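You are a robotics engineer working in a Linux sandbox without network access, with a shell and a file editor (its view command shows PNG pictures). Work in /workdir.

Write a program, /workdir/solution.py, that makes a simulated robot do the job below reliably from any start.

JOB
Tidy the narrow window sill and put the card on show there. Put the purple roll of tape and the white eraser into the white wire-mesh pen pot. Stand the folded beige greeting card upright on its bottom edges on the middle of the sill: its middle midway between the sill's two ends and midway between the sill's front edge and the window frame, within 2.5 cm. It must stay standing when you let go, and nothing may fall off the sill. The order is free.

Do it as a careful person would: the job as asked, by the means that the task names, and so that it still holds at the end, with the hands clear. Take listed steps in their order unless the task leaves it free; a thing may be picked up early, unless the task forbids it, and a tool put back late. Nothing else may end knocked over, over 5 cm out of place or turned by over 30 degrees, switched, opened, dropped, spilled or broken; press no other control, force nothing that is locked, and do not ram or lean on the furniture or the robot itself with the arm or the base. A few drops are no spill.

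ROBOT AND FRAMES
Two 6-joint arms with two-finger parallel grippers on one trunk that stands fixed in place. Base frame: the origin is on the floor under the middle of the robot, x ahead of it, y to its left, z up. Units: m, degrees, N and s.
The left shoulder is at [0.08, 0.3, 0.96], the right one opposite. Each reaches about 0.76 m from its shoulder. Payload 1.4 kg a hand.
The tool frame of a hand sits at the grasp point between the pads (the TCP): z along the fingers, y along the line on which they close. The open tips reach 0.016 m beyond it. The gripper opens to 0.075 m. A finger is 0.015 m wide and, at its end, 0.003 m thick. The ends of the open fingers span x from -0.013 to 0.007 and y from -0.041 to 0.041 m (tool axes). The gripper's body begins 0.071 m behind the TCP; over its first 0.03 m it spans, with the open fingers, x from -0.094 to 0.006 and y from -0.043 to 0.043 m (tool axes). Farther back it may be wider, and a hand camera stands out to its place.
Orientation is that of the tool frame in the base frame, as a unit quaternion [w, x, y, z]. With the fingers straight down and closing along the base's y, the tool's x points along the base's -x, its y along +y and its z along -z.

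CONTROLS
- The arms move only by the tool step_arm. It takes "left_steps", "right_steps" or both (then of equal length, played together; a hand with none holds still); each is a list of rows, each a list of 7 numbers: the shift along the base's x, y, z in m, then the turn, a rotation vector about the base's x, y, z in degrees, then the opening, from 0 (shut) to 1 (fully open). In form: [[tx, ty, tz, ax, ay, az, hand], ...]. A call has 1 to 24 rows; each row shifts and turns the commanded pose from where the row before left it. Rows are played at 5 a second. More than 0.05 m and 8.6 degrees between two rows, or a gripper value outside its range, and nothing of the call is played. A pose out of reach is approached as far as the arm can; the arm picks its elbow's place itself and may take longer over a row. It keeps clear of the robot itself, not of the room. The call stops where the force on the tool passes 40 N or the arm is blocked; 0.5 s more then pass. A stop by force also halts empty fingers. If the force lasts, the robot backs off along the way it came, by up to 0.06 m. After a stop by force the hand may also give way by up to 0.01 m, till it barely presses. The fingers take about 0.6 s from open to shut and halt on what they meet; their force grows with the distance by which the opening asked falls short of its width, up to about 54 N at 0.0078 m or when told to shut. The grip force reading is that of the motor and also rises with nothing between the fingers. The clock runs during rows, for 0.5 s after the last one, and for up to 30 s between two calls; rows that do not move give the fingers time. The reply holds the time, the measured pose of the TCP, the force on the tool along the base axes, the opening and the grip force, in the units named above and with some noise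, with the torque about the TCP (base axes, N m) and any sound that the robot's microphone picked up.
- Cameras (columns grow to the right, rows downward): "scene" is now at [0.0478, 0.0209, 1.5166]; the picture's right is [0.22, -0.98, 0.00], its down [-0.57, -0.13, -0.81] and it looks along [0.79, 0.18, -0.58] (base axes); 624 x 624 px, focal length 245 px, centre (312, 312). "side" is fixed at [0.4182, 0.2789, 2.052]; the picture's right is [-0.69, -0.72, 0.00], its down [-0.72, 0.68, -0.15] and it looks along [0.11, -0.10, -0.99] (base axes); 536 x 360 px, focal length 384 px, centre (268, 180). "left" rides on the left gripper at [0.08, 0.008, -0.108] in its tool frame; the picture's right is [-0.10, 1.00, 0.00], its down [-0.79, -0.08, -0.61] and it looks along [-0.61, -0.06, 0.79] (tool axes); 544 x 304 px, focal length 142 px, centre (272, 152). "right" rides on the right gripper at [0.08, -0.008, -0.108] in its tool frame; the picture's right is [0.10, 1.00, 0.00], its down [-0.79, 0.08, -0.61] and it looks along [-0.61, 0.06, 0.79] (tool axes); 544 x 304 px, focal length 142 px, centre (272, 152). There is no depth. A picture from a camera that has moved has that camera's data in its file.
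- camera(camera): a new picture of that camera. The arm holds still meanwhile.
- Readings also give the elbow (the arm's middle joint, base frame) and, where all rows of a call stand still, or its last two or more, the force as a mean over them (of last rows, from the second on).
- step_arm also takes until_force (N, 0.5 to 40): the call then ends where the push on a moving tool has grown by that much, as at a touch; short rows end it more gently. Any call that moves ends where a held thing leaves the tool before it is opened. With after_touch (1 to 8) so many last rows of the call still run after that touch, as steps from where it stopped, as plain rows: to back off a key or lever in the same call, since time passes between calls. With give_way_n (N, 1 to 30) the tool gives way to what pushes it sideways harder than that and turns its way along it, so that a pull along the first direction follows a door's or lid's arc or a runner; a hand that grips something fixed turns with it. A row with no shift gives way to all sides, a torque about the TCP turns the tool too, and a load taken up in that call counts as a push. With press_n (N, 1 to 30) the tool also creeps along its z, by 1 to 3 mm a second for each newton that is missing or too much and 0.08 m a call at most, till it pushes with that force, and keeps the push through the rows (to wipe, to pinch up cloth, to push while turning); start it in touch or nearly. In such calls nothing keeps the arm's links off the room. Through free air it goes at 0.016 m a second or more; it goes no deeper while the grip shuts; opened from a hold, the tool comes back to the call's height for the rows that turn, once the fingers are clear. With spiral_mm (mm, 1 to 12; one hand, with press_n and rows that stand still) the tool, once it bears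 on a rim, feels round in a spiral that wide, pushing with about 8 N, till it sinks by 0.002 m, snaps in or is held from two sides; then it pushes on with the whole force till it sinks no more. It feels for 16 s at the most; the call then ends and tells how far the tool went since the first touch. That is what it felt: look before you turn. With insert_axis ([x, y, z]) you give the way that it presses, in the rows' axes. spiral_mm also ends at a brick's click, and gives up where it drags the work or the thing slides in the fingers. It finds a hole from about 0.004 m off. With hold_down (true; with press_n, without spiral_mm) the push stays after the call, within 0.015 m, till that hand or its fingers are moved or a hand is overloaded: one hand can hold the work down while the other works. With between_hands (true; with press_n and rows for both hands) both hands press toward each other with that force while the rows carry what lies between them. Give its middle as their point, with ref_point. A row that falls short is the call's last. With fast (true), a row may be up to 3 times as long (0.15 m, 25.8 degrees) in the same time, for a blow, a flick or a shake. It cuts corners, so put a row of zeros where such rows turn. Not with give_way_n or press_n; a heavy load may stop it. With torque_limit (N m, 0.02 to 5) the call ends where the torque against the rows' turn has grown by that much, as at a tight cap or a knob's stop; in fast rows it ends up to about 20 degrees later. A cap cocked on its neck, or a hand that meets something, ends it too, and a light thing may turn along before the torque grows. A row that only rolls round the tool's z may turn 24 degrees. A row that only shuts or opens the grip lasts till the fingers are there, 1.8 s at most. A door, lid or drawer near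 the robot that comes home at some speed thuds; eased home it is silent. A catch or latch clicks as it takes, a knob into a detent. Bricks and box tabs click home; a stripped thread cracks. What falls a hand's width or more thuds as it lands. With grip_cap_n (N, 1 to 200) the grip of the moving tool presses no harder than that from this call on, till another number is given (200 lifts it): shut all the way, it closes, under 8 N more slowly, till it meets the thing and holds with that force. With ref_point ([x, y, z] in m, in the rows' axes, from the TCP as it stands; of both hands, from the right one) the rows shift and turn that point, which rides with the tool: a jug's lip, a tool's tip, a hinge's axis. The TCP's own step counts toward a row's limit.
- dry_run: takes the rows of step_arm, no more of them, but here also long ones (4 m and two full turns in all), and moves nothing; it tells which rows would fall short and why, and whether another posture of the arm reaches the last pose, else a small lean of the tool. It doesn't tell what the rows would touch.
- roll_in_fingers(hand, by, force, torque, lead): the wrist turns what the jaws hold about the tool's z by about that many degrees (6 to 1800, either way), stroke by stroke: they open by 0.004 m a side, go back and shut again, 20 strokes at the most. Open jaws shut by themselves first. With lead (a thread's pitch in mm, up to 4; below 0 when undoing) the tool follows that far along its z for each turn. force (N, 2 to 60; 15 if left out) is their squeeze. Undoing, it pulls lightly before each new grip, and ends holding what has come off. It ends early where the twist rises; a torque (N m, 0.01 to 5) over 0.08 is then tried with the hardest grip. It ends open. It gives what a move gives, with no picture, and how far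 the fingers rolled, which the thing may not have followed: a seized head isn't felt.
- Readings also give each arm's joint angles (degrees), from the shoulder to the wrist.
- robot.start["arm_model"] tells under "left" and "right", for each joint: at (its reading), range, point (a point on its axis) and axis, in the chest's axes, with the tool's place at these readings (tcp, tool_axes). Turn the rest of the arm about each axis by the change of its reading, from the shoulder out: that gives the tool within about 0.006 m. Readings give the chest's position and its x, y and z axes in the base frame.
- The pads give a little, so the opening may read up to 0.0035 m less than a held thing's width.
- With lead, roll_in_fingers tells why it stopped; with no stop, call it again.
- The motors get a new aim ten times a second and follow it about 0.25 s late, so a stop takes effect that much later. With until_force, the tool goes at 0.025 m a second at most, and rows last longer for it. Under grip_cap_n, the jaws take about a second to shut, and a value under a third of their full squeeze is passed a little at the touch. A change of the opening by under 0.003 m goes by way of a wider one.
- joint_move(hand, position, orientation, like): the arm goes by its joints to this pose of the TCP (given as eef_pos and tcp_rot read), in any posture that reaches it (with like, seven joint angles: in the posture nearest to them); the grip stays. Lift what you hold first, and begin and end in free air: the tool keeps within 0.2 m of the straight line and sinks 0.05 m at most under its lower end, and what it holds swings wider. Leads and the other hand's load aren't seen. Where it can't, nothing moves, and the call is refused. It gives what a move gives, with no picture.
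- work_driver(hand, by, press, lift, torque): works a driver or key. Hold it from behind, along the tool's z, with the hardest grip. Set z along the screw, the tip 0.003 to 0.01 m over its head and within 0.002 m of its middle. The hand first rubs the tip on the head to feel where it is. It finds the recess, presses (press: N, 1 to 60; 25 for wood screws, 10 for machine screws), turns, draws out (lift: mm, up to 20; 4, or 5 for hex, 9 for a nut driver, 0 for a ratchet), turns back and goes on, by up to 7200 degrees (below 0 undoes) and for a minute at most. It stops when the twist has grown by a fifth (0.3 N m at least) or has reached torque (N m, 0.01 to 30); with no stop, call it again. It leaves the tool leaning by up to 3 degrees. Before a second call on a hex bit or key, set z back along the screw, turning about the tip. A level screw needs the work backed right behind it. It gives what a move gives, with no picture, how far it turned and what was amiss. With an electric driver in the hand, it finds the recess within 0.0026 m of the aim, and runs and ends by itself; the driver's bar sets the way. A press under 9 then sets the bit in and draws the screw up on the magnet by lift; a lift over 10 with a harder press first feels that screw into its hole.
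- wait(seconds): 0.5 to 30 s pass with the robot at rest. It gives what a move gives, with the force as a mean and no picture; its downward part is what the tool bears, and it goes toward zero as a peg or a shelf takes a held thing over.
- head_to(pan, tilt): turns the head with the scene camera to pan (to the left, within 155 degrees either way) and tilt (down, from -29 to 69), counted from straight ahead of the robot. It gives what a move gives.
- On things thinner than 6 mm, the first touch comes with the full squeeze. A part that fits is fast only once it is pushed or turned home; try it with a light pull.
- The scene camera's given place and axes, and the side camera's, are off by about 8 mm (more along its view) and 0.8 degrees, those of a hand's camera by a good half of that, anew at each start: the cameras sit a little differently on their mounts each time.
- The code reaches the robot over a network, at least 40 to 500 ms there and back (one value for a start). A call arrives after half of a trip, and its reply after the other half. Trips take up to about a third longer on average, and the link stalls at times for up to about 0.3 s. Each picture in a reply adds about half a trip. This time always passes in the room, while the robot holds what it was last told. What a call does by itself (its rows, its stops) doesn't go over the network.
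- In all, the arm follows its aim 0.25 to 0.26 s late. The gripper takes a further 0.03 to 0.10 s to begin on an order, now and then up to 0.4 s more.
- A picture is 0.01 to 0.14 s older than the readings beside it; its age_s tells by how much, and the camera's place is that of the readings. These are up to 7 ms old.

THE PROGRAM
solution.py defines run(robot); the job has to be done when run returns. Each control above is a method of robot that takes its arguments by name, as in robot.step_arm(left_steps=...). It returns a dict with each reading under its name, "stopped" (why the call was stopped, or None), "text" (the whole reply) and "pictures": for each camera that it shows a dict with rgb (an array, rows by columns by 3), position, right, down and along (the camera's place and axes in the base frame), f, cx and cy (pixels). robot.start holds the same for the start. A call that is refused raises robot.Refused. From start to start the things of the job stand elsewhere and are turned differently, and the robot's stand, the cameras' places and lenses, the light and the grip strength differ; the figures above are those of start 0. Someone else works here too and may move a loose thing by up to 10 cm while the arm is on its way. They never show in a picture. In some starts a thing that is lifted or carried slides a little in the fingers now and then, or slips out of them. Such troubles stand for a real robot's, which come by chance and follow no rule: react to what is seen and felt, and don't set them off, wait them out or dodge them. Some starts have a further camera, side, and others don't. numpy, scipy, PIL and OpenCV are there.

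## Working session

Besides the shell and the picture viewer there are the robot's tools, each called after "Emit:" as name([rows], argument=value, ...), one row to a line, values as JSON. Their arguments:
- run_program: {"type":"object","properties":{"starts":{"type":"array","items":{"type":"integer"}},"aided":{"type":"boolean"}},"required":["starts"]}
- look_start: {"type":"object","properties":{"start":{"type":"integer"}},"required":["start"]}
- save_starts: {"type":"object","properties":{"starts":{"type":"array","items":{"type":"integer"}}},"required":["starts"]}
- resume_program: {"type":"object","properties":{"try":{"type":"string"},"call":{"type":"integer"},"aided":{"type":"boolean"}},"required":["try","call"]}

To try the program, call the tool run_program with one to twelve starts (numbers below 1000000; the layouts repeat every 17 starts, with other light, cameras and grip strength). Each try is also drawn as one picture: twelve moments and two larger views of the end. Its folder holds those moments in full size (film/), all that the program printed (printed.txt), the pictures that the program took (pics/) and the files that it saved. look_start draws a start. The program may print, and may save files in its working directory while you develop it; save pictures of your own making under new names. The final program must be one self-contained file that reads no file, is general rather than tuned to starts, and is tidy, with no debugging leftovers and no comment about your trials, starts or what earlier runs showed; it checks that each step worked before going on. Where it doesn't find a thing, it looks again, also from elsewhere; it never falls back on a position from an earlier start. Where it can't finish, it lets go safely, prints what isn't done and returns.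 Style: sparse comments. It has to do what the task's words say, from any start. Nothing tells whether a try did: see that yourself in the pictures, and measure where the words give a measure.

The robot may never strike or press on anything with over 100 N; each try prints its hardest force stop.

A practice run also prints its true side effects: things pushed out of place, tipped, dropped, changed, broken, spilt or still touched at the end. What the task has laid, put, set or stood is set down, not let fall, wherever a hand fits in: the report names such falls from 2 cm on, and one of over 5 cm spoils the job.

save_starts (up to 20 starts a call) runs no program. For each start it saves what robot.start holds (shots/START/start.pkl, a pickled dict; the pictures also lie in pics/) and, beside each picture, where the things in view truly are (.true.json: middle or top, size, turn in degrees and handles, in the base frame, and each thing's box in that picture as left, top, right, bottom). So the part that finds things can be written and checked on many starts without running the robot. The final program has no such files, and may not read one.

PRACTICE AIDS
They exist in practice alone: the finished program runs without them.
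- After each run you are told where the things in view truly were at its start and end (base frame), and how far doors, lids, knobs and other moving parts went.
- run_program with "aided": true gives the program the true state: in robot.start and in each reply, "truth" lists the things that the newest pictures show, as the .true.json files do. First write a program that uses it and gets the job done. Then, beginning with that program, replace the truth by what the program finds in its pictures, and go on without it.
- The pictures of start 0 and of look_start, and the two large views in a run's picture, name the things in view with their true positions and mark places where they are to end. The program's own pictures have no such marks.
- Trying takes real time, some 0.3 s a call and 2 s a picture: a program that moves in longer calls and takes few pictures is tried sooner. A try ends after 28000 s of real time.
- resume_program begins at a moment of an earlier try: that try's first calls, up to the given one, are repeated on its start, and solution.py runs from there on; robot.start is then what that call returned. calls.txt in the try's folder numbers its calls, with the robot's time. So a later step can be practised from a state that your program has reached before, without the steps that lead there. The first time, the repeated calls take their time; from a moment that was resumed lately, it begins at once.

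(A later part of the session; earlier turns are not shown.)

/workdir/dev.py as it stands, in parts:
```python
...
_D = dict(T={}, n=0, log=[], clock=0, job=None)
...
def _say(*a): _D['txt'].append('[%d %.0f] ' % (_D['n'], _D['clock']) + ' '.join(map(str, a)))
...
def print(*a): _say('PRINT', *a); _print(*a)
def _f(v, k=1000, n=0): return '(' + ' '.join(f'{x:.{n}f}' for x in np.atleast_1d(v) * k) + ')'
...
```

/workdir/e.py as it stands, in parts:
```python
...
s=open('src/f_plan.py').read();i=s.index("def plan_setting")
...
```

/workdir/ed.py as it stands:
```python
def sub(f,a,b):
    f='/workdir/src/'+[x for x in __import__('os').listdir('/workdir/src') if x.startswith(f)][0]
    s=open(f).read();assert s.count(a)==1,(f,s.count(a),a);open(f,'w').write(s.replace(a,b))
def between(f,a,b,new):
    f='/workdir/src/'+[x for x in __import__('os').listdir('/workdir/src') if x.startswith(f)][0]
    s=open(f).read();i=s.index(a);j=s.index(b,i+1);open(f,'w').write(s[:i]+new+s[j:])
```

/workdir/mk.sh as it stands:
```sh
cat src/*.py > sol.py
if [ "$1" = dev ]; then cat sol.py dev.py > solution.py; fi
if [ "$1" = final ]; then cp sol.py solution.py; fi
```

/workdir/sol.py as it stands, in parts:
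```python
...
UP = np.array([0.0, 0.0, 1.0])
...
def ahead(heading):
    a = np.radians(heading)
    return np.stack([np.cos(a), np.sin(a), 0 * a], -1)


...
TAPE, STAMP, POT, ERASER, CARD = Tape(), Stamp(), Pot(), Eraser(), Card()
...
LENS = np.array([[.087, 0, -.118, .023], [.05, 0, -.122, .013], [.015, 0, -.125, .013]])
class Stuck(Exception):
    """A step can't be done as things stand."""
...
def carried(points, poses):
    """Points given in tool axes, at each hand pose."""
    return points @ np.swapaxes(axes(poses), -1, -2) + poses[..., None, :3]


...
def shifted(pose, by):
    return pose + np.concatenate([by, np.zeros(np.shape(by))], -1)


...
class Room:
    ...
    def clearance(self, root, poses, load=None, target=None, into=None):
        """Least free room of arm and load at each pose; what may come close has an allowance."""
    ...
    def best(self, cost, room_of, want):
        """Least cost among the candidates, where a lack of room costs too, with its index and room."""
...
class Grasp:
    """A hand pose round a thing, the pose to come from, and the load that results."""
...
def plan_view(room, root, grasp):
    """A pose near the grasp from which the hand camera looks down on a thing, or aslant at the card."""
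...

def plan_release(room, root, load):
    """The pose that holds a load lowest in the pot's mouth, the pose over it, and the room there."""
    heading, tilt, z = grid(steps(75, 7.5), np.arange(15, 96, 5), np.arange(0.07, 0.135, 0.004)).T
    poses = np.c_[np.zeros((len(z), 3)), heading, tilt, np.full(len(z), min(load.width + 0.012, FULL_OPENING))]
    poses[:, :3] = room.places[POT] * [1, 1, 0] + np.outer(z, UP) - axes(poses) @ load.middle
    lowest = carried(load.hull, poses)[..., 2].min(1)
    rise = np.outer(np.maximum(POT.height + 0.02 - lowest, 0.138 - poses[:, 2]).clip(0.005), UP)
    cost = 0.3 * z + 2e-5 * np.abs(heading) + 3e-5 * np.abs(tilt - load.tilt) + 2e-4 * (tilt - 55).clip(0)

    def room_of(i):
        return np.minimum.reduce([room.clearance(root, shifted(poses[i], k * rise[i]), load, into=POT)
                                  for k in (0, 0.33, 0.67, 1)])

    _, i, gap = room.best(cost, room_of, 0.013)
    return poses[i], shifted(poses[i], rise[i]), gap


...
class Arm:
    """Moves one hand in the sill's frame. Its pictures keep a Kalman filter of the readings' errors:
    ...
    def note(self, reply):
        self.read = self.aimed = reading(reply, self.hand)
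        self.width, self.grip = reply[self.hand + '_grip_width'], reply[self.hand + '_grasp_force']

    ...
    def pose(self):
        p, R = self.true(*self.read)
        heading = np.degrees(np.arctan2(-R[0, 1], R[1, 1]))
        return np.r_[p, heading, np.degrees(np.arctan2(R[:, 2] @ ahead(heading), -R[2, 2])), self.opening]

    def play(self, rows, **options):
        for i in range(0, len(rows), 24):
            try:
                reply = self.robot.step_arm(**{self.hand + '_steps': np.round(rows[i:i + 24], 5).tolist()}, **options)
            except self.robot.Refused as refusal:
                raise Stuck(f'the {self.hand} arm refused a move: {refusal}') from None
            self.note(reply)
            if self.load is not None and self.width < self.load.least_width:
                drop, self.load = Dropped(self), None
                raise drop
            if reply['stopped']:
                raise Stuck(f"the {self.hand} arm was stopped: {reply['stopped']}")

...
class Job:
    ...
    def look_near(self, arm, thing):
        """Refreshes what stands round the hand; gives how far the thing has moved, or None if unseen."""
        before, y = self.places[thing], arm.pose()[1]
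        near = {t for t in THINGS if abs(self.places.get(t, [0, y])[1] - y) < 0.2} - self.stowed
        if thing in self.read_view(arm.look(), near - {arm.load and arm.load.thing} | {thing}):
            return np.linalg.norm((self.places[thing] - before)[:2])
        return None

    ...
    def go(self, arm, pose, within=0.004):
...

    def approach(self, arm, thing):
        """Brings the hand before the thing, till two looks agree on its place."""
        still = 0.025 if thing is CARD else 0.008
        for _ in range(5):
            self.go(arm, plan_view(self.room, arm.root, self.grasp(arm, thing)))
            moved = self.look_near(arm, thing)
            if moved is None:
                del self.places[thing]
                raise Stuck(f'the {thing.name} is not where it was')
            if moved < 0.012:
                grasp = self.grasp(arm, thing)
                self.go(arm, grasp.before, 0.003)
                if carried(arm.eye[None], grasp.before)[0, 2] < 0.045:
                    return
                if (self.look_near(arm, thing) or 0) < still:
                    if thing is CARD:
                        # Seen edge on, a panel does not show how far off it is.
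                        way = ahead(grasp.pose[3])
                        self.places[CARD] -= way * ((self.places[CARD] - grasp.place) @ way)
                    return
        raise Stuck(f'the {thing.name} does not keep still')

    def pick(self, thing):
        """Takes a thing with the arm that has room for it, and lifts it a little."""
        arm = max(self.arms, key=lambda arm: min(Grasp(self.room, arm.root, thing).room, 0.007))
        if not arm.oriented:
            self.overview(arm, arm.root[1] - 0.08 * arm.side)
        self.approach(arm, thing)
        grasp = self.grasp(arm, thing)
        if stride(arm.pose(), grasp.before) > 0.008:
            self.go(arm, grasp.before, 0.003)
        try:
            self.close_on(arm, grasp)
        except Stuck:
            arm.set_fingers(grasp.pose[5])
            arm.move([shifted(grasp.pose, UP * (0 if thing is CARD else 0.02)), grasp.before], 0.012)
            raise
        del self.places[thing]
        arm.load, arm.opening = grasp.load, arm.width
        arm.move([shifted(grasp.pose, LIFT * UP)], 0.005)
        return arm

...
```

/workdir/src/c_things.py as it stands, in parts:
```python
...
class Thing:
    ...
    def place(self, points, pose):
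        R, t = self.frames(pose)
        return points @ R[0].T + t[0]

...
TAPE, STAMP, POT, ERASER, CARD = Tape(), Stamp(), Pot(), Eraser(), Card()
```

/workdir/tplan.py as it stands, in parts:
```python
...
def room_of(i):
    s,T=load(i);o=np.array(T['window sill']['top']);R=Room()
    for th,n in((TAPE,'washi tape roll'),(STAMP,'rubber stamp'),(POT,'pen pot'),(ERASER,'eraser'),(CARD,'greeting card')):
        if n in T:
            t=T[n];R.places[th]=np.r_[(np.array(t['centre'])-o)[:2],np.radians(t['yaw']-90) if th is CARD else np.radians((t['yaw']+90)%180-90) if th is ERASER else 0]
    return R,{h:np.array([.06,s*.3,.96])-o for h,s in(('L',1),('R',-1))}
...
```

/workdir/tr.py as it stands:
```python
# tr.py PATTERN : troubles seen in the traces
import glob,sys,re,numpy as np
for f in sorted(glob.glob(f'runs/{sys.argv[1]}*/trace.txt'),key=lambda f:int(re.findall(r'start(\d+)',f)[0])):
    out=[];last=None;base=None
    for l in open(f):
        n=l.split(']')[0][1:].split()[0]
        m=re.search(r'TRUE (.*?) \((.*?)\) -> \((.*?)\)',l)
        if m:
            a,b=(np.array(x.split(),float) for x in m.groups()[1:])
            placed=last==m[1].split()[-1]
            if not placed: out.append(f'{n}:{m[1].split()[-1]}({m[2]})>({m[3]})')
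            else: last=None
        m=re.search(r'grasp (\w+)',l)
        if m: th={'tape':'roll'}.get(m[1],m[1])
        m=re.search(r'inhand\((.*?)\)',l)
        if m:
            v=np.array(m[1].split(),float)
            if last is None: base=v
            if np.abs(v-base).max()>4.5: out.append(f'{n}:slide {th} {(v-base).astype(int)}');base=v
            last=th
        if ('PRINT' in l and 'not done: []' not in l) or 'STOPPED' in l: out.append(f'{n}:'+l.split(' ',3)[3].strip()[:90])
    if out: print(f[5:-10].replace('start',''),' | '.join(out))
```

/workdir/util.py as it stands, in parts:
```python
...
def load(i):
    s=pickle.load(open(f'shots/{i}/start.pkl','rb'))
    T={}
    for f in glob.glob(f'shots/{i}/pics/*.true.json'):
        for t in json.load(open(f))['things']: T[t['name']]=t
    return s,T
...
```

Emit:
run_program(starts=[2000,2001,2002,2003,2004,2005,2006,2007,2008,2009,2010,2011], aided=true)

```text
start 2000: the program ran to its end; ended at 218 s after 119 calls; force stops 0; side effects: none; picture: runs/015_start2000/film.png
truly, at the start (base frame, m): washi tape roll middle [0.659, 0.058, 0.96], turned 74.0 degrees; pen pot middle [0.625, 0.383, 0.999], turned 80.0 degrees; eraser middle [0.579, 0.185, 0.956], turned -165.0 degrees; greeting card middle [0.572, -0.074, 1.024], turned 90.0 degrees; window sill top [0.6, 0.05, 0.95], turned -90.0 degrees; rubber stamp middle [0.6, 0.505, 0.989], turned 90.0 degrees
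truly, at the end (base frame, m): washi tape roll middle [0.621, 0.384, 0.964], turned 84.0 degrees; pen pot middle [0.625, 0.383, 0.999], turned 80.0 degrees; eraser middle [0.624, 0.381, 0.98], turned 179.0 degrees; greeting card middle [0.605, 0.048, 1.024], turned 91.0 degrees; window sill top [0.6, 0.05, 0.95], turned -90.0 degrees; rubber stamp middle [0.6, 0.505, 0.989], turned 90.0 degrees
truly, parts that move: window handle turns from 0 (shut) to 90 (open) degrees: 0 at the start, 0 to 0 on the way, 0 at the end

start 2001: the program ran to its end; ended at 144 s after 74 calls; force stops 0; side effects: none; picture: runs/015_start2001/film.png
truly, at the start (base frame, m): washi tape roll middle [0.52, 0.108, 0.96], turned -155.0 degrees; pen pot middle [0.576, 0.35, 0.999], turned -127.0 degrees; eraser middle [0.536, 0.243, 0.956], turned -118.0 degrees; greeting card middle [0.571, -0.141, 1.024], turned 90.0 degrees; window sill top [0.55, 0.0, 0.95], turned -90.0 degrees; rubber stamp middle [0.55, 0.542, 0.989], turned 90.0 degrees
truly, at the end (base frame, m): washi tape roll middle [0.573, 0.35, 0.964], turned -154.0 degrees; pen pot middle [0.576, 0.35, 0.999], turned -127.0 degrees; eraser middle [0.576, 0.35, 0.98], turned -180.0 degrees; greeting card middle [0.55, -0.002, 1.024], turned 90.0 degrees; window sill top [0.55, 0.0, 0.95], turned -90.0 degrees; rubber stamp middle [0.55, 0.542, 0.989], turned 90.0 degrees
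truly, parts that move: window handle turns from 0 (shut) to 90 (open) degrees: 0 at the start, 0 to 0 on the way, 0 at the end

start 2002: the program ran to its end; ended at 133 s after 69 calls; force stops 0; side effects: none; picture: runs/015_start2002/film.png
truly, at the start (base frame, m): washi tape roll middle [0.571, 0.143, 0.96], turned -92.0 degrees; pen pot middle [0.557, 0.383, 0.999], turned -67.0 degrees; eraser middle [0.574, 0.206, 0.956], turned -166.0 degrees; greeting card middle [0.559, -0.224, 1.024], turned 90.0 degrees; window sill top [0.55, 0.05, 0.95], turned -90.0 degrees; rubber stamp middle [0.55, 0.548, 0.989], turned 90.0 degrees
truly, at the end (base frame, m): washi tape roll middle [0.556, 0.382, 0.964], turned -90.0 degrees; pen pot middle [0.557, 0.383, 0.999], turned -67.0 degrees; eraser middle [0.558, 0.384, 0.98], turned 180.0 degrees; greeting card middle [0.549, 0.053, 1.024], turned 91.0 degrees; window sill top [0.55, 0.05, 0.95], turned -90.0 degrees; rubber stamp middle [0.55, 0.548, 0.989], turned 90.0 degrees
truly, parts that move: window handle turns from 0 (shut) to 90 (open) degrees: 0 at the start, 0 to 0 on the way, 0 at the end

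start 2003: the program ran to its end; ended at 231 s after 126 calls; force stops 0; side effects: none; picture: runs/015_start2003/film.png
truly, at the start (base frame, m): washi tape roll middle [0.582, -0.123, 0.96], turned -23.0 degrees; pen pot middle [0.562, 0.223, 0.999], turned -64.0 degrees; eraser middle [0.557, 0.038, 0.956], turned 115.0 degrees; greeting card middle [0.519, -0.473, 1.024], turned 90.0 degrees; window sill top [0.55, 0.0, 0.95], turned -90.0 degrees; rubber stamp middle [0.55, 0.343, 0.989], turned 90.0 degrees
truly, at the end (base frame, m): washi tape roll middle [0.557, 0.227, 0.964], turned -25.0 degrees; pen pot middle [0.562, 0.223, 0.999], turned -64.0 degrees; eraser middle [0.563, 0.223, 0.98], turned -180.0 degrees; greeting card middle [0.549, 0.002, 1.024], turned 91.0 degrees; window sill top [0.55, 0.0, 0.95], turned -90.0 degrees; rubber stamp middle [0.55, 0.343, 0.989], turned 90.0 degrees
truly, parts that move: window handle turns from 0 (shut) to 90 (open) degrees: 0 at the start, 0 to 0 on the way, 0 at the end
the fingers missed the tape roll

start 2004: the program ran to its end; ended at 144 s after 70 calls; force stops 0; side effects: none; picture: runs/015_start2004/film.png
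truly, at the start (base frame, m): washi tape roll middle [0.606, 0.146, 0.96], turned -79.0 degrees; pen pot middle [0.529, 0.435, 0.999], turned -35.0 degrees; eraser middle [0.503, 0.221, 0.956], turned -94.0 degrees; greeting card middle [0.566, -0.14, 1.024], turned 90.0 degrees; window sill top [0.55, 0.0, 0.95], turned -90.0 degrees; rubber stamp middle [0.55, 0.535, 0.989], turned 90.0 degrees
truly, at the end (base frame, m): washi tape roll middle [0.523, 0.431, 0.964], turned -77.0 degrees; pen pot middle [0.529, 0.435, 0.999], turned -35.0 degrees; eraser middle [0.523, 0.433, 0.985], turned -51.0 degrees; greeting card middle [0.546, 0.005, 1.024], turned 91.0 degrees; window sill top [0.55, 0.0, 0.95], turned -90.0 degrees; rubber stamp middle [0.55, 0.535, 0.989], turned 90.0 degrees
truly, parts that move: window handle turns from 0 (shut) to 90 (open) degrees: 0 at the start, 0 to 0 on the way, 0 at the end

start 2005: the program ran to its end; ended at 140 s after 69 calls; force stops 0; side effects: none; picture: runs/015_start2005/film.png
truly, at the start (base frame, m): washi tape roll middle [0.575, 0.085, 0.96], turned -127.0 degrees; pen pot middle [0.581, 0.432, 0.999], turned 35.0 degrees; eraser middle [0.602, 0.285, 0.956], turned 101.0 degrees; greeting card middle [0.603, -0.078, 1.024], turned 90.0 degrees; window sill top [0.6, 0.1, 0.95], turned -90.0 degrees; rubber stamp middle [0.6, 0.554, 0.989], turned 90.0 degrees
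truly, at the end (base frame, m): washi tape roll middle [0.581, 0.432, 0.964], turned -130.0 degrees; pen pot middle [0.581, 0.432, 0.999], turned 36.0 degrees; eraser middle [0.58, 0.432, 0.98], turned 104.0 degrees; greeting card middle [0.601, 0.102, 1.024], turned 91.0 degrees; window sill top [0.6, 0.1, 0.95], turned -90.0 degrees; rubber stamp middle [0.6, 0.554, 0.989], turned 90.0 degrees
truly, parts that move: window handle turns from 0 (shut) to 90 (open) degrees: 0 at the start, 0 to 0 on the way, 0 at the end

start 2006: the program ran to its end; ended at 144 s after 74 calls; force stops 0; side effects: none; picture: runs/015_start2006/film.png
truly, at the start (base frame, m): washi tape roll middle [0.638, 0.103, 0.96], turned 34.0 degrees; pen pot middle [0.58, 0.496, 0.999], turned 178.0 degrees; eraser middle [0.648, 0.334, 0.956], turned -178.0 degrees; greeting card middle [0.628, -0.104, 1.024], turned 90.0 degrees; window sill top [0.6, 0.05, 0.95], turned -90.0 degrees; rubber stamp middle [0.6, 0.629, 0.989], turned 90.0 degrees
truly, at the end (base frame, m): washi tape roll middle [0.586, 0.5, 0.964], turned 36.0 degrees; pen pot middle [0.58, 0.496, 0.999], turned 178.0 degrees; eraser middle [0.581, 0.498, 0.98], turned -157.0 degrees; greeting card middle [0.602, 0.05, 1.024], turned 91.0 degrees; window sill top [0.6, 0.05, 0.95], turned -90.0 degrees; rubber stamp middle [0.6, 0.629, 0.989], turned 90.0 degrees
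truly, parts that move: window handle turns from 0 (shut) to 90 (open) degrees: 0 at the start, 0 to 0 on the way, 0 at the end

start 2007: the program ran to its end; ended at 151 s after 64 calls; force stops 0; side effects: none; picture: runs/015_start2007/film.png
truly, at the start (base frame, m): washi tape roll middle [0.594, 0.036, 0.96], turned 81.0 degrees; pen pot middle [0.572, 0.345, 0.999], turned -133.0 degrees; eraser middle [0.574, 0.187, 0.956], turned -118.0 degrees; greeting card middle [0.518, -0.148, 1.024], turned 90.0 degrees; window sill top [0.55, 0.05, 0.95], turned -90.0 degrees; rubber stamp middle [0.55, 0.488, 0.989], turned 90.0 degrees
truly, at the end (base frame, m): washi tape roll middle [0.558, 0.341, 0.964], turned 82.0 degrees; pen pot middle [0.572, 0.345, 0.999], turned -133.0 degrees; eraser middle [0.57, 0.342, 0.985], turned -154.0 degrees; greeting card middle [0.551, 0.05, 1.024], turned 91.0 degrees; window sill top [0.55, 0.05, 0.95], turned -90.0 degrees; rubber stamp middle [0.55, 0.488, 0.989], turned 90.0 degrees
truly, parts that move: window handle turns from 0 (shut) to 90 (open) degrees: 0 at the start, 0 to 0 on the way, 0 at the end

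start 2008: the program ran to its end; ended at 141 s after 68 calls; force stops 0; side effects: none; picture: runs/015_start2008/film.png
truly, at the start (base frame, m): washi tape roll middle [0.574, 0.05, 0.96], turned -12.0 degrees; pen pot middle [0.559, 0.389, 0.999], turned 174.0 degrees; eraser middle [0.579, 0.135, 0.956], turned -18.0 degrees; greeting card middle [0.562, -0.241, 1.024], turned 90.0 degrees; window sill top [0.55, 0.05, 0.95], turned -90.0 degrees; rubber stamp middle [0.55, 0.501, 0.989], turned 90.0 degrees
truly, at the end (base frame, m): washi tape roll middle [0.556, 0.39, 0.964], turned -12.0 degrees; pen pot middle [0.559, 0.389, 0.999], turned 174.0 degrees; eraser middle [0.56, 0.387, 0.98], turned -1.0 degrees; greeting card middle [0.551, 0.052, 1.024], turned 90.0 degrees; window sill top [0.55, 0.05, 0.95], turned -90.0 degrees; rubber stamp middle [0.55, 0.501, 0.989], turned 90.0 degrees
truly, parts that move: window handle turns from 0 (shut) to 90 (open) degrees: 0 at the start, 0 to 0 on the way, 0 at the end

start 2009: the program ran to its end; ended at 123 s after 66 calls; force stops 0; side effects: none; picture: runs/015_start2009/film.png
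truly, at the start (base frame, m): washi tape roll middle [0.559, 0.003, 0.96], turned -5.0 degrees; pen pot middle [0.591, 0.338, 0.999], turned -22.0 degrees; eraser middle [0.594, 0.217, 0.956], turned 139.0 degrees; greeting card middle [0.567, -0.171, 1.024], turned 90.0 degrees; window sill top [0.55, 0.05, 0.95], turned -90.0 degrees; rubber stamp middle [0.55, 0.509, 0.989], turned 90.0 degrees
truly, at the end (base frame, m): washi tape roll middle [0.59, 0.34, 0.964], turned -3.0 degrees; pen pot middle [0.591, 0.338, 0.999], turned -22.0 degrees; eraser middle [0.593, 0.339, 0.98], turned -180.0 degrees; greeting card middle [0.553, 0.05, 1.024], turned 91.0 degrees; window sill top [0.55, 0.05, 0.95], turned -90.0 degrees; rubber stamp middle [0.55, 0.509, 0.989], turned 90.0 degrees
truly, parts that move: window handle turns from 0 (shut) to 90 (open) degrees: 0 at the start, 0 to 0 on the way, 0 at the end

start 2010: the program ran to its end; ended at 127 s after 69 calls; force stops 0; side effects: none; picture: runs/015_start2010/film.png
truly, at the start (base frame, m): washi tape roll middle [0.498, -0.022, 0.96], turned -74.0 degrees; pen pot middle [0.484, 0.235, 0.999], turned -176.0 degrees; eraser middle [0.51, 0.074, 0.956], turned -173.0 degrees; greeting card middle [0.521, -0.26, 1.024], turned 90.0 degrees; window sill top [0.5, 0.0, 0.95], turned -90.0 degrees; rubber stamp middle [0.5, 0.36, 0.989], turned 90.0 degrees
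truly, at the end (base frame, m): washi tape roll middle [0.488, 0.241, 0.964], turned -66.0 degrees; pen pot middle [0.484, 0.235, 0.999], turned -176.0 degrees; eraser middle [0.494, 0.246, 0.985], turned 29.0 degrees; greeting card middle [0.501, 0.0, 1.024], turned 90.0 degrees; window sill top [0.5, 0.0, 0.95], turned -90.0 degrees; rubber stamp middle [0.5, 0.36, 0.989], turned 90.0 degrees
truly, parts that move: window handle turns from 0 (shut) to 90 (open) degrees: 0 at the start, 0 to 0 on the way, 0 at the end

start 2011: the program ran to its end; ended at 139 s after 73 calls; force stops 0; side effects: none; picture: runs/015_start2011/film.png
truly, at the start (base frame, m): washi tape roll middle [0.542, 0.166, 0.96], turned -50.0 degrees; pen pot middle [0.563, 0.511, 0.999], turned -165.0 degrees; eraser middle [0.607, 0.306, 0.956], turned 124.0 degrees; greeting card middle [0.532, 0.022, 1.024], turned 90.0 degrees; window sill top [0.55, 0.1, 0.95], turned -90.0 degrees; rubber stamp middle [0.55, 0.661, 0.989], turned 90.0 degrees
truly, at the end (base frame, m): washi tape roll middle [0.566, 0.507, 0.964], turned -6.0 degrees; pen pot middle [0.563, 0.511, 0.999], turned -165.0 degrees; eraser middle [0.564, 0.507, 0.985], turned 42.0 degrees; greeting card middle [0.555, 0.102, 1.024], turned 91.0 degrees; window sill top [0.55, 0.1, 0.95], turned -90.0 degrees; rubber stamp middle [0.55, 0.661, 0.989], turned 90.0 degrees
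truly, parts that move: window handle turns from 0 (shut) to 90 (open) degrees: 0 at the start, 0 to 0 on the way, 0 at the end
```

```bash
cd /workdir && python3 tr.py 015; python3 sl.py 015; sed -n 1,200p runs/015_start2003/trace.txt | grep -v locate | cut -c1-220 | head -70
```

```text
015_2000 29:eraser(-21 135 6)>(4 138 6) | 30:eraser(4 138 6)>(31 140 6) | 101:card(11 -11 74)>(14 -9 74)
015_2001 15:roll(-30 108 10)>(-29 105 10) | 60:card(21 -141 74)>(25 -139 75)
015_2002 54:card(9 -274 74)>(15 -272 74)
015_2003 11:roll(32 -123 10)>(29 -68 10) | 19:roll(29 -68 10)>(31 -62 10) | 20:the fingers missed the tape roll | 45:slide roll [ 1 -5  0] | 49:slide roll [0 5 1] | 94:slide card [-2  7  1]
015_2004 8:roll(56 146 10)>(42 95 10) | 18:roll(42 95 10)>(44 98 10) | 39:eraser(-47 221 6)>(-43 218 6) | 41:slide eraser [6 6 0] | 47:roll(-23 426 14)>(-27 431 14) | 57:card(16 -140 74)>(21 -137 75)
015_2005 53:card(3 -178 74)>(5 -176 76)
015_2006 17:roll(38 53 10)>(38 56 10) | 61:card(28 -154 74)>(34 -151 74)
015_2007 21:slide roll [5 3 2] | 33:eraser(24 137 6)>(21 135 7) | 40:slide eraser [ 2  5 -1] | 50:card(-32 -198 74)>(-28 -196 74)
015_2008 53:card(12 -291 74)>(15 -288 75) | 59:slide card [-8  4  4]
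015_2009 42:slide eraser [0 6 0] | 52:card(17 -221 74)>(21 -218 74)
015_2010 38:slide eraser [ 0 -5  0] | 41:roll(-15 237 14)>(-12 241 14) | 54:card(21 -260 74)>(24 -258 74)
015_2011 8:roll(-8 66 10)>(16 5 10) | 40:slide eraser [1 8 0] | 48:roll(12 411 14)>(16 407 14)
015_start2001 washi  [ 23  -3 -10  -3] tilt [28 -2] w [16.  0.] | eraser [45 -6 -1 -6] tilt [46 -5] w [41.  0.]
015_start2003 washi  [ 45  -4 -10   2] tilt [45  1] w [42.  0.] | eraser [66  8  6  2] tilt [72 -4] w [65.  0.] | greeti [95  2  8 -5] tilt [95 -1] w [89.  0.]
015_start2011 washi  [24 -5 10 -1] tilt [20 -1] w [19.  0.]
[1 2] move l (250 420 840)(20 0)(75) miss (0.2 1.2 -1.6) (0.1 -0.1) 
[2 5] move r (250 -420 840)(-20 0)(75) miss (-2.3 0.5 -2.0) (-0.0 -0.8) 
[4 6]   find card (-32 -475)(1) 1.19  err(-1 -2)(1)
[4 6]   find stamp (-5 339)(0) 1.13  err(-5 -4)(0)
[4 6]   find pen pot (12 222)(0) 0.48  err(0 -1)(0)
[4 6]   find tape roll (34 -124)(0) 0.92  err(2 -1)(0)
[4 6]   find eraser (8 37)(-66) 0.63  err(1 -1)(-1)
[5 12] move l (-226 305 131)(0 30)(75) miss (3.9 -0.4 -1.1) (-0.4 -0.1) 
[6 14] move l (-222 305 130)(-0 30)(75) (-130 205 150)(0 30)(75) miss (-0.2 1.3 1.3) (-0.2 0.0) 
[7 14] look left (-133 220 145)(2 27)(75) eye z 204
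[7 14]   find card None 0.00 LOW 
[7 14]   find stamp (-2 339)(0) 1.16  err(-2 -4)(0)
[7 14]   find pen pot (15 220)(0) 0.42  err(3 -3)(0)
[7 14]   find tape roll (37 -128)(0) 0.68  err(5 -5)(0)
[7 14]   find eraser (10 34)(-64) 0.52  err(3 -3)(1)
[7 14] grasp tape roll (33 -127 15)(-10 62)(62) room 15
[8 20] move l (-133 220 145)(2 27)(62) (-46 -113 115)(-10 60)(62) miss (2.8 0.5 3.6) (0.2 0.4) 
[9 20] move l (-46 -113 115)(-10 60)(62) miss (0.2 -0.5 -3.0) (-0.2 -0.4) 
[10 20] look left (-44 -111 106)(-11 59)(62) eye z 97
[10 20]   find tape roll (36 -127)(0) 0.92  err(4 -4)(0)
[10 20]   find eraser (8 36)(-64) 0.52  err(1 -2)(1)
[10 20] grasp tape roll (32 -126 15)(-10 62)(62) room 15
[11 23] TRUE washi tape roll (32 -123 10) -> (29 -68 10) yaw -24.0 {'tilt': 0, 'foot_top_z': [0.95, 0.97]}
[11 23] move l (-44 -111 106)(-11 59)(62) (19 -124 58)(-10 62)(62) miss (1.8 -0.8 6.6) (0.2 0.6) 
[12 24] move l (19 -124 58)(-10 62)(62) miss (-1.1 -1.1 -6.1) (-0.3 -0.6) 
[13 25] move l (19 -124 58)(-10 62)(62) miss (0.4 2.5 -4.2) (0.1 -0.4) 
[14 25] move l (19 -124 58)(-10 62)(62) miss (0.9 0.5 8.2) (0.3 0.8) 
[15 26] move l (19 -124 58)(-10 62)(62) miss (-0.7 -0.8 1.0) (-0.6 -0.2) 
[15 26] grasp tape roll (32 -126 15)(-10 62)(62) room 15
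[16 28] move l (32 -126 23)(-10 62)(62) miss (-0.2 -0.4 1.1) (0.2 0.3) 
[17 29] move l (32 -126 15)(-10 62)(62) miss (0.1 -0.9 0.3) (0.4 -0.0) 
[18 33] fingers 0 w 0.0 36.4 (35 -129 15)(-10 63)(0)
[19 34] TRUE washi tape roll (29 -68 10) -> (31 -62 10) yaw -25.0 {'tilt': 0, 'foot_top_z': [0.95, 0.97]}
[19 34] fingers 62 w 62.1 0.0 (36 -125 15)(-10 63)(62)
[20 37] move l (32 -126 35)(-10 62)(62) (19 -124 58)(-10 62)(62) miss (0.5 0.3 -10.4) (-0.1 -0.9) 
[20 37] PRINT the fingers missed the tape roll
[22 43] move l (20 -124 47)(-10 62)(75) (-226 310 133)(0 30)(75) miss (1.7 1.2 10.3) (0.7 0.7) 
[23 46] move l (-296 410 -107)(20 0)(75) miss (2.9 2.3 -1.5) (-0.3 -0.5) 
[25 47]   find card (-32 -475)(1) 1.18  err(-1 -2)(1)
[25 47]   find stamp (-6 338)(0) 1.13  err(-6 -5)(0)
[25 47]   find pen pot (12 222)(0) 0.48  err(0 -1)(0)
[25 47]   find tape roll (33 -63)(0) 0.95  err(2 -1)(0)
[25 47]   find eraser (8 37)(-66) 0.63  err(1 -1)(-1)
[25 47] grasp tape roll (29 -63 16)(0 58)(62) room 15
[26 53] move l (-226 310 133)(0 30)(75) miss (4.7 0.0 -0.5) (-0.1 0.3) 
[28 60] move l (-221 310 132)(-0 30)(62) (-51 -63 116)(0 55)(62) miss (3.3 3.3 4.6) (0.5 -0.2) 
[29 61] move l (-51 -63 116)(0 55)(62) miss (-1.5 1.0 -6.1) (-0.2 -0.6) 
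[30 61] move l (-51 -63 116)(0 55)(62) miss (-0.4 -0.1 7.2) (-0.0 0.5) 
[31 62] move l (-51 -63 116)(0 55)(62) miss (1.1 -1.1 -4.3) (-0.1 0.0) 
[32 63] move l (-51 -63 116)(0 55)(62) miss (-0.7 0.7 0.6) (0.2 0.1) 
[33 63] look left (-52 -61 116)(0 55)(62) eye z 115
[33 63]   find tape roll (34 -66)(0) 0.92  err(3 -4)(0)
[33 63]   find eraser (9 34)(-65) 0.66  err(2 -4)(-0)
[33 63] grasp tape roll (30 -66 16)(0 58)(62) room 15
[34 66] move l (-52 -61 116)(0 55)(62) (17 -66 58)(0 58)(62) miss (0.0 -2.0 2.5) (-0.1 0.2) 
[35 66] move l (17 -66 58)(0 58)(62) miss (0.9 -0.1 -2.5) (0.1 -0.2) 
[36 66] look left (15 -69 58)(-0 57)(62) eye z 52
[36 66]   find tape roll (36 -63)(0) 0.86  err(5 -1)(0)
[36 66]   find eraser (11 38)(-66) 0.61  err(4 -0)(-1)
[36 66] grasp tape roll (32 -63 16)(0 58)(62) room 15
[37 68] move l (32 -63 24)(0 58)(62) miss (1.0 0.4 4.7) (-0.0 0.2) 
[38 69] move l (32 -63 24)(0 58)(62) miss (-1.0 -0.5 -4.5) (-0.1 -0.4) 
[39 70] move l (32 -63 24)(0 58)(62) miss (1.2 0.3 -2.2) (0.1 0.0) 
[40 71] move l (32 -63 16)(0 58)(62) miss (0.2 -0.2 0.7) (0.0 0.2) 
[41 74] fingers 0 w 41.0 20.8 (32 -64 17)(-0 58)(0)
[42 75] move l (32 -63 28)(0 58)(62) miss (1.1 0.1 7.9) (0.0 0.8) w 41.0 inhand(-5 2 0)
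[44 82] move l (8 -63 47)(0 58)(54) (20 102 47)(0 58)(54) (20 102 32)(0 55)(54) miss (-0.2 0.7 -5.5) (0.0 -0.6) w 41.0 inhand(-4 -1 1)
[45 88] move l (20 103 138)(0 55)(54) (8 222 138)(0 55)(54) miss (1.3 -0.8 -0.5) (0.2 -0.7) w 41.0 inhand(-4 -3 0)
[46 88] look left (9 219 137)(1 54)(41) eye z 139
[46 88]   find stamp (-0 343)(0) 1.01  err(-0 0)(0)
```

```bash
cd /workdir && cat > e5.py <<'E'
from ed import *
between('h','    def approach(self, arm, thing):','    def pick(self','''    def approach(self, arm, thing):
        """Brings the hand before the thing, till two looks agree on its place."""
        still = 0.025 if thing is CARD else 0.008
        for _ in range(5):
            self.go(arm, plan_view(self.room, arm.root, self.grasp(arm, thing)))
            moved = self.look_near(arm, thing)
            if moved is None:
                del self.places[thing]
                raise Stuck(f'the {thing.name} is not where it was')
            if moved < 0.012:
                grasp = self.grasp(arm, thing)
                self.go(arm, plan_close_view(self.room, arm.root, grasp), 0.003)
                if (self.look_near(arm, thing) or 0) < still:
                    if thing is CARD:
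                        # Seen edge on, a panel does not show how far off it is.
                        way = ahead(grasp.pose[3])
                        self.places[CARD] -= way * ((self.places[CARD] - grasp.place) @ way)
                    return
        raise Stuck(f'the {thing.name} does not keep still')

''')
sub('f','''def plan_release(''','''def plan_close_view(room, root, grasp):
    """The pose before the grasp, raised where the hand camera would see the sill too flat."""
    rise = np.arange(0, 0.07, 0.005)
    poses = shifted(grasp.before, np.outer(rise, UP))
    cost = 0.05 * rise + 0.5 * (0.055 - carried(LENS[:1, :3], poses)[:, 0, 2]).clip(0)
    return poses[room.best(cost, lambda i: room.clearance(root, poses[i], target=grasp.thing), grasp.room)[1]]


def plan_release(''')
E
python3 e5.py && sh mk.sh dev && python3 -c "import sol" && cat tplan.py
```

```text
from util import *
from sol import *
import time
def room_of(i):
    s,T=load(i);o=np.array(T['window sill']['top']);R=Room()
    for th,n in((TAPE,'washi tape roll'),(STAMP,'rubber stamp'),(POT,'pen pot'),(ERASER,'eraser'),(CARD,'greeting card')):
        if n in T:
            t=T[n];R.places[th]=np.r_[(np.array(t['centre'])-o)[:2],np.radians(t['yaw']-90) if th is CARD else np.radians((t['yaw']+90)%180-90) if th is ERASER else 0]
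    return R,{h:np.array([.06,s*.3,.96])-o for h,s in(('L',1),('R',-1))}
if __name__=='__main__':
  for i in range(17):
    R,roots=room_of(i);print('==',i)
    for th in(TAPE,ERASER,CARD):
        for h in 'LR':
            t=time.time();g=Grasp(R,roots[h],th);t1=time.time()-t
            if g.room>.002:
                v=plan_view(R,roots[h],g);vg=0;p=R.places.pop(th)
                if th is CARD:
                    yaws=np.radians(steps(40,5));S=Setting(R,roots[h],g.load,grid([.002],[0],yaws),.03*yaws**2);r,gap=S.pose,S.room
                else: r,_,gap=plan_release(R,roots[h],g.load)
                print(' ',th.name[:4],h,p.round(2),'room %.1f'%(g.room*1000),g.pose[2:].round(3),'view %.0f'%(vg*1000),v[2:5].round(2),'rel %.1f'%(gap*1000),r[2:5].round(3),'%.1f %.1f'%(t1,time.time()-t))
                if th is CARD: R.places[th]=p
                break
            else: print('  ',th.name,h,'none %.1f'%(g.room*1000),'%.1f'%t1)
```

```bash
cd /workdir && cat > e5.py <<'E'
from ed import *
sub('f','target=grasp.thing), grasp.room)[1]]','target=grasp.thing), 0.014)[1]]')
E
python3 e5.py && sh mk.sh dev && cat > t10.py <<'E'
from tplan import *
for i in range(17):
    R,roots=room_of(i);out=[]
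    for th in(TAPE,ERASER,CARD):
        for h in 'LR':
            g=Grasp(R,roots[h],th)
            if g.room>.002:
                v=plan_close_view(R,roots[h],g);R2=R.clearance(roots[h],v[None],target=th)[0]
                out.append('%s%s tilt %.0f rise %.0f eye %.0f room %.0f/%.0f'%(th.name[:1],h,v[4],(v[2]-g.before[2])*1e3,carried(LENS[:1,:3],v)[0,2]*1e3,R2*1e3,g.room*1e3))
                if th is not CARD: R.places.pop(th)
                break
    print(i,' | '.join(out))
E
python3 t10.py
```

```text
0 tL tilt 48 rise 0 eye 76 room 21/15 | eL tilt 40 rise 0 eye 93 room 16/16 | cL tilt 70 rise 0 eye 64 room 37/17
1 tL tilt 58 rise 10 eye 59 room 21/15 | eL tilt 45 rise 0 eye 80 room 14/14 | cL tilt 65 rise 0 eye 76 room 37/23
2 tL tilt 48 rise 0 eye 76 room 30/15 | eL tilt 35 rise 0 eye 106 room 31/18 | cL tilt 80 rise 15 eye 55 room 33/21
3 tL tilt 45 rise 0 eye 82 room 22/15 | eL tilt 40 rise 0 eye 93 room 14/14 | cL tilt 70 rise 0 eye 64 room 37/23
4 tL tilt 38 rise 0 eye 102 room 17/15 | eL tilt 30 rise 0 eye 118 room 25/14 | cL tilt 75 rise 5 eye 57 room 37/23
5 tL tilt 38 rise 0 eye 102 room 32/15 | eL tilt 45 rise 0 eye 80 room 15/12 | cL tilt 65 rise 0 eye 76 room 37/23
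6 tL tilt 42 rise 0 eye 89 room 27/14 | eL tilt 30 rise 0 eye 118 room 42/19 | cL tilt 65 rise 0 eye 76 room 37/18
7 tL tilt 38 rise 0 eye 102 room 32/15 | eL tilt 35 rise 0 eye 106 room 32/11 | cL tilt 65 rise 0 eye 76 room 37/23
8 tL tilt 38 rise 0 eye 102 room 32/15 | eL tilt 40 rise 0 eye 75 room 17/13 | cL tilt 65 rise 0 eye 76 room 37/14
9 tL tilt 42 rise 0 eye 89 room 29/15 | eL tilt 50 rise 0 eye 67 room 24/11 | cL tilt 65 rise 0 eye 76 room 37/23
10 tL tilt 38 rise 0 eye 102 room 32/15 | eL tilt 35 rise 0 eye 106 room 42/17 | cL tilt 65 rise 0 eye 76 room 37/23
11 tL tilt 68 rise 55 eye 58 room 37/10 | eL tilt 35 rise 0 eye 106 room 33/19 | cL tilt 65 rise 0 eye 76 room 37/23
12 tL tilt 38 rise 0 eye 102 room 32/15 | eL tilt 40 rise 0 eye 93 room 18/18 | cL tilt 65 rise 0 eye 76 room 37/23
13 tL tilt 38 rise 0 eye 102 room 32/13 | eL tilt 30 rise 0 eye 118 room 22/19 | cL tilt 75 rise 5 eye 57 room 37/23
14 tL tilt 62 rise 10 eye 45 room 14/15 | eL tilt 45 rise 0 eye 80 room 20/14 | cR tilt 65 rise 0 eye 76 room 37/23
15 tL tilt 40 rise 0 eye 95 room 27/14 | eL tilt 35 rise 0 eye 106 room 14/14 | cL tilt 65 rise 0 eye 76 room 37/23
16 tL tilt 38 rise 0 eye 102 room 21/15 | eL tilt 35 rise 0 eye 106 room 36/12 | cL tilt 65 rise 0 eye 76 room 37/23
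```

```bash
cd /workdir && cat > e5.py <<'E'
from ed import *
sub('g','''            self.note(reply)
            if self.load is not None and''','''            self.note(self.robot.wait(seconds=1) if reply['stopped'] else reply)
            if self.load is not None and''')
E
python3 e5.py && sh mk.sh dev && cat > inj.py <<'E'

# ======== fault injection (development only)
_I = dict(done=False, n=0)
_play = Arm.play
def _play2(s, rows, **o):
    if 'mode' not in _I:
        _I['mode'] = int(abs(s.robot.start['pictures']['scene']['position'][0]) * 1e4) % 6
        _say('PRINT mode', _I['mode'])
    m = _I['mode']; th = [TAPE, ERASER, CARD, TAPE, ERASER, ERASER][m]
    if s.load is not None and s.load.thing is th and not _I['done']:
        p = s.pose(); pot = _D['job'].places.get(POT)
        mid = carried(s.load.middle[None], p)[0]
        over = pot is not None and np.linalg.norm((mid - pot)[:2]) < 0.02
        _I['n'] += 1
        if (m in (0, 1, 2) and _I['n'] == 2) or (m in (3, 4) and over) or (m == 5 and _I['n'] == 3):
            _I['done'] = True
            k = s.hand + '_steps'
            if not over: s.robot.step_arm(**{k: np.round(rows[:max(1, len(rows) // 3)], 5).tolist()})
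            op = min(1, (s.width + 0.012) / 0.075)
            s.robot.step_arm(**{k: [[0, 0, 0, 0, 0, 0, op]] * 3})
            b = (-0.012 * ahead(p[3])).tolist() if th is CARD else [0, 0, 0.006]
            s.robot.step_arm(**{k: [b + [0, 0, 0, op]] * 3})
            _say('PRINT injected', th.name, _f(mid))
            rows = [np.zeros(7)] * 6
    return _play(s, rows, **o)
Arm.play = _play2
E
cat sol.py dev.py inj.py > solution.py; python3 -c "import solution"
```

```text
(no output)
```

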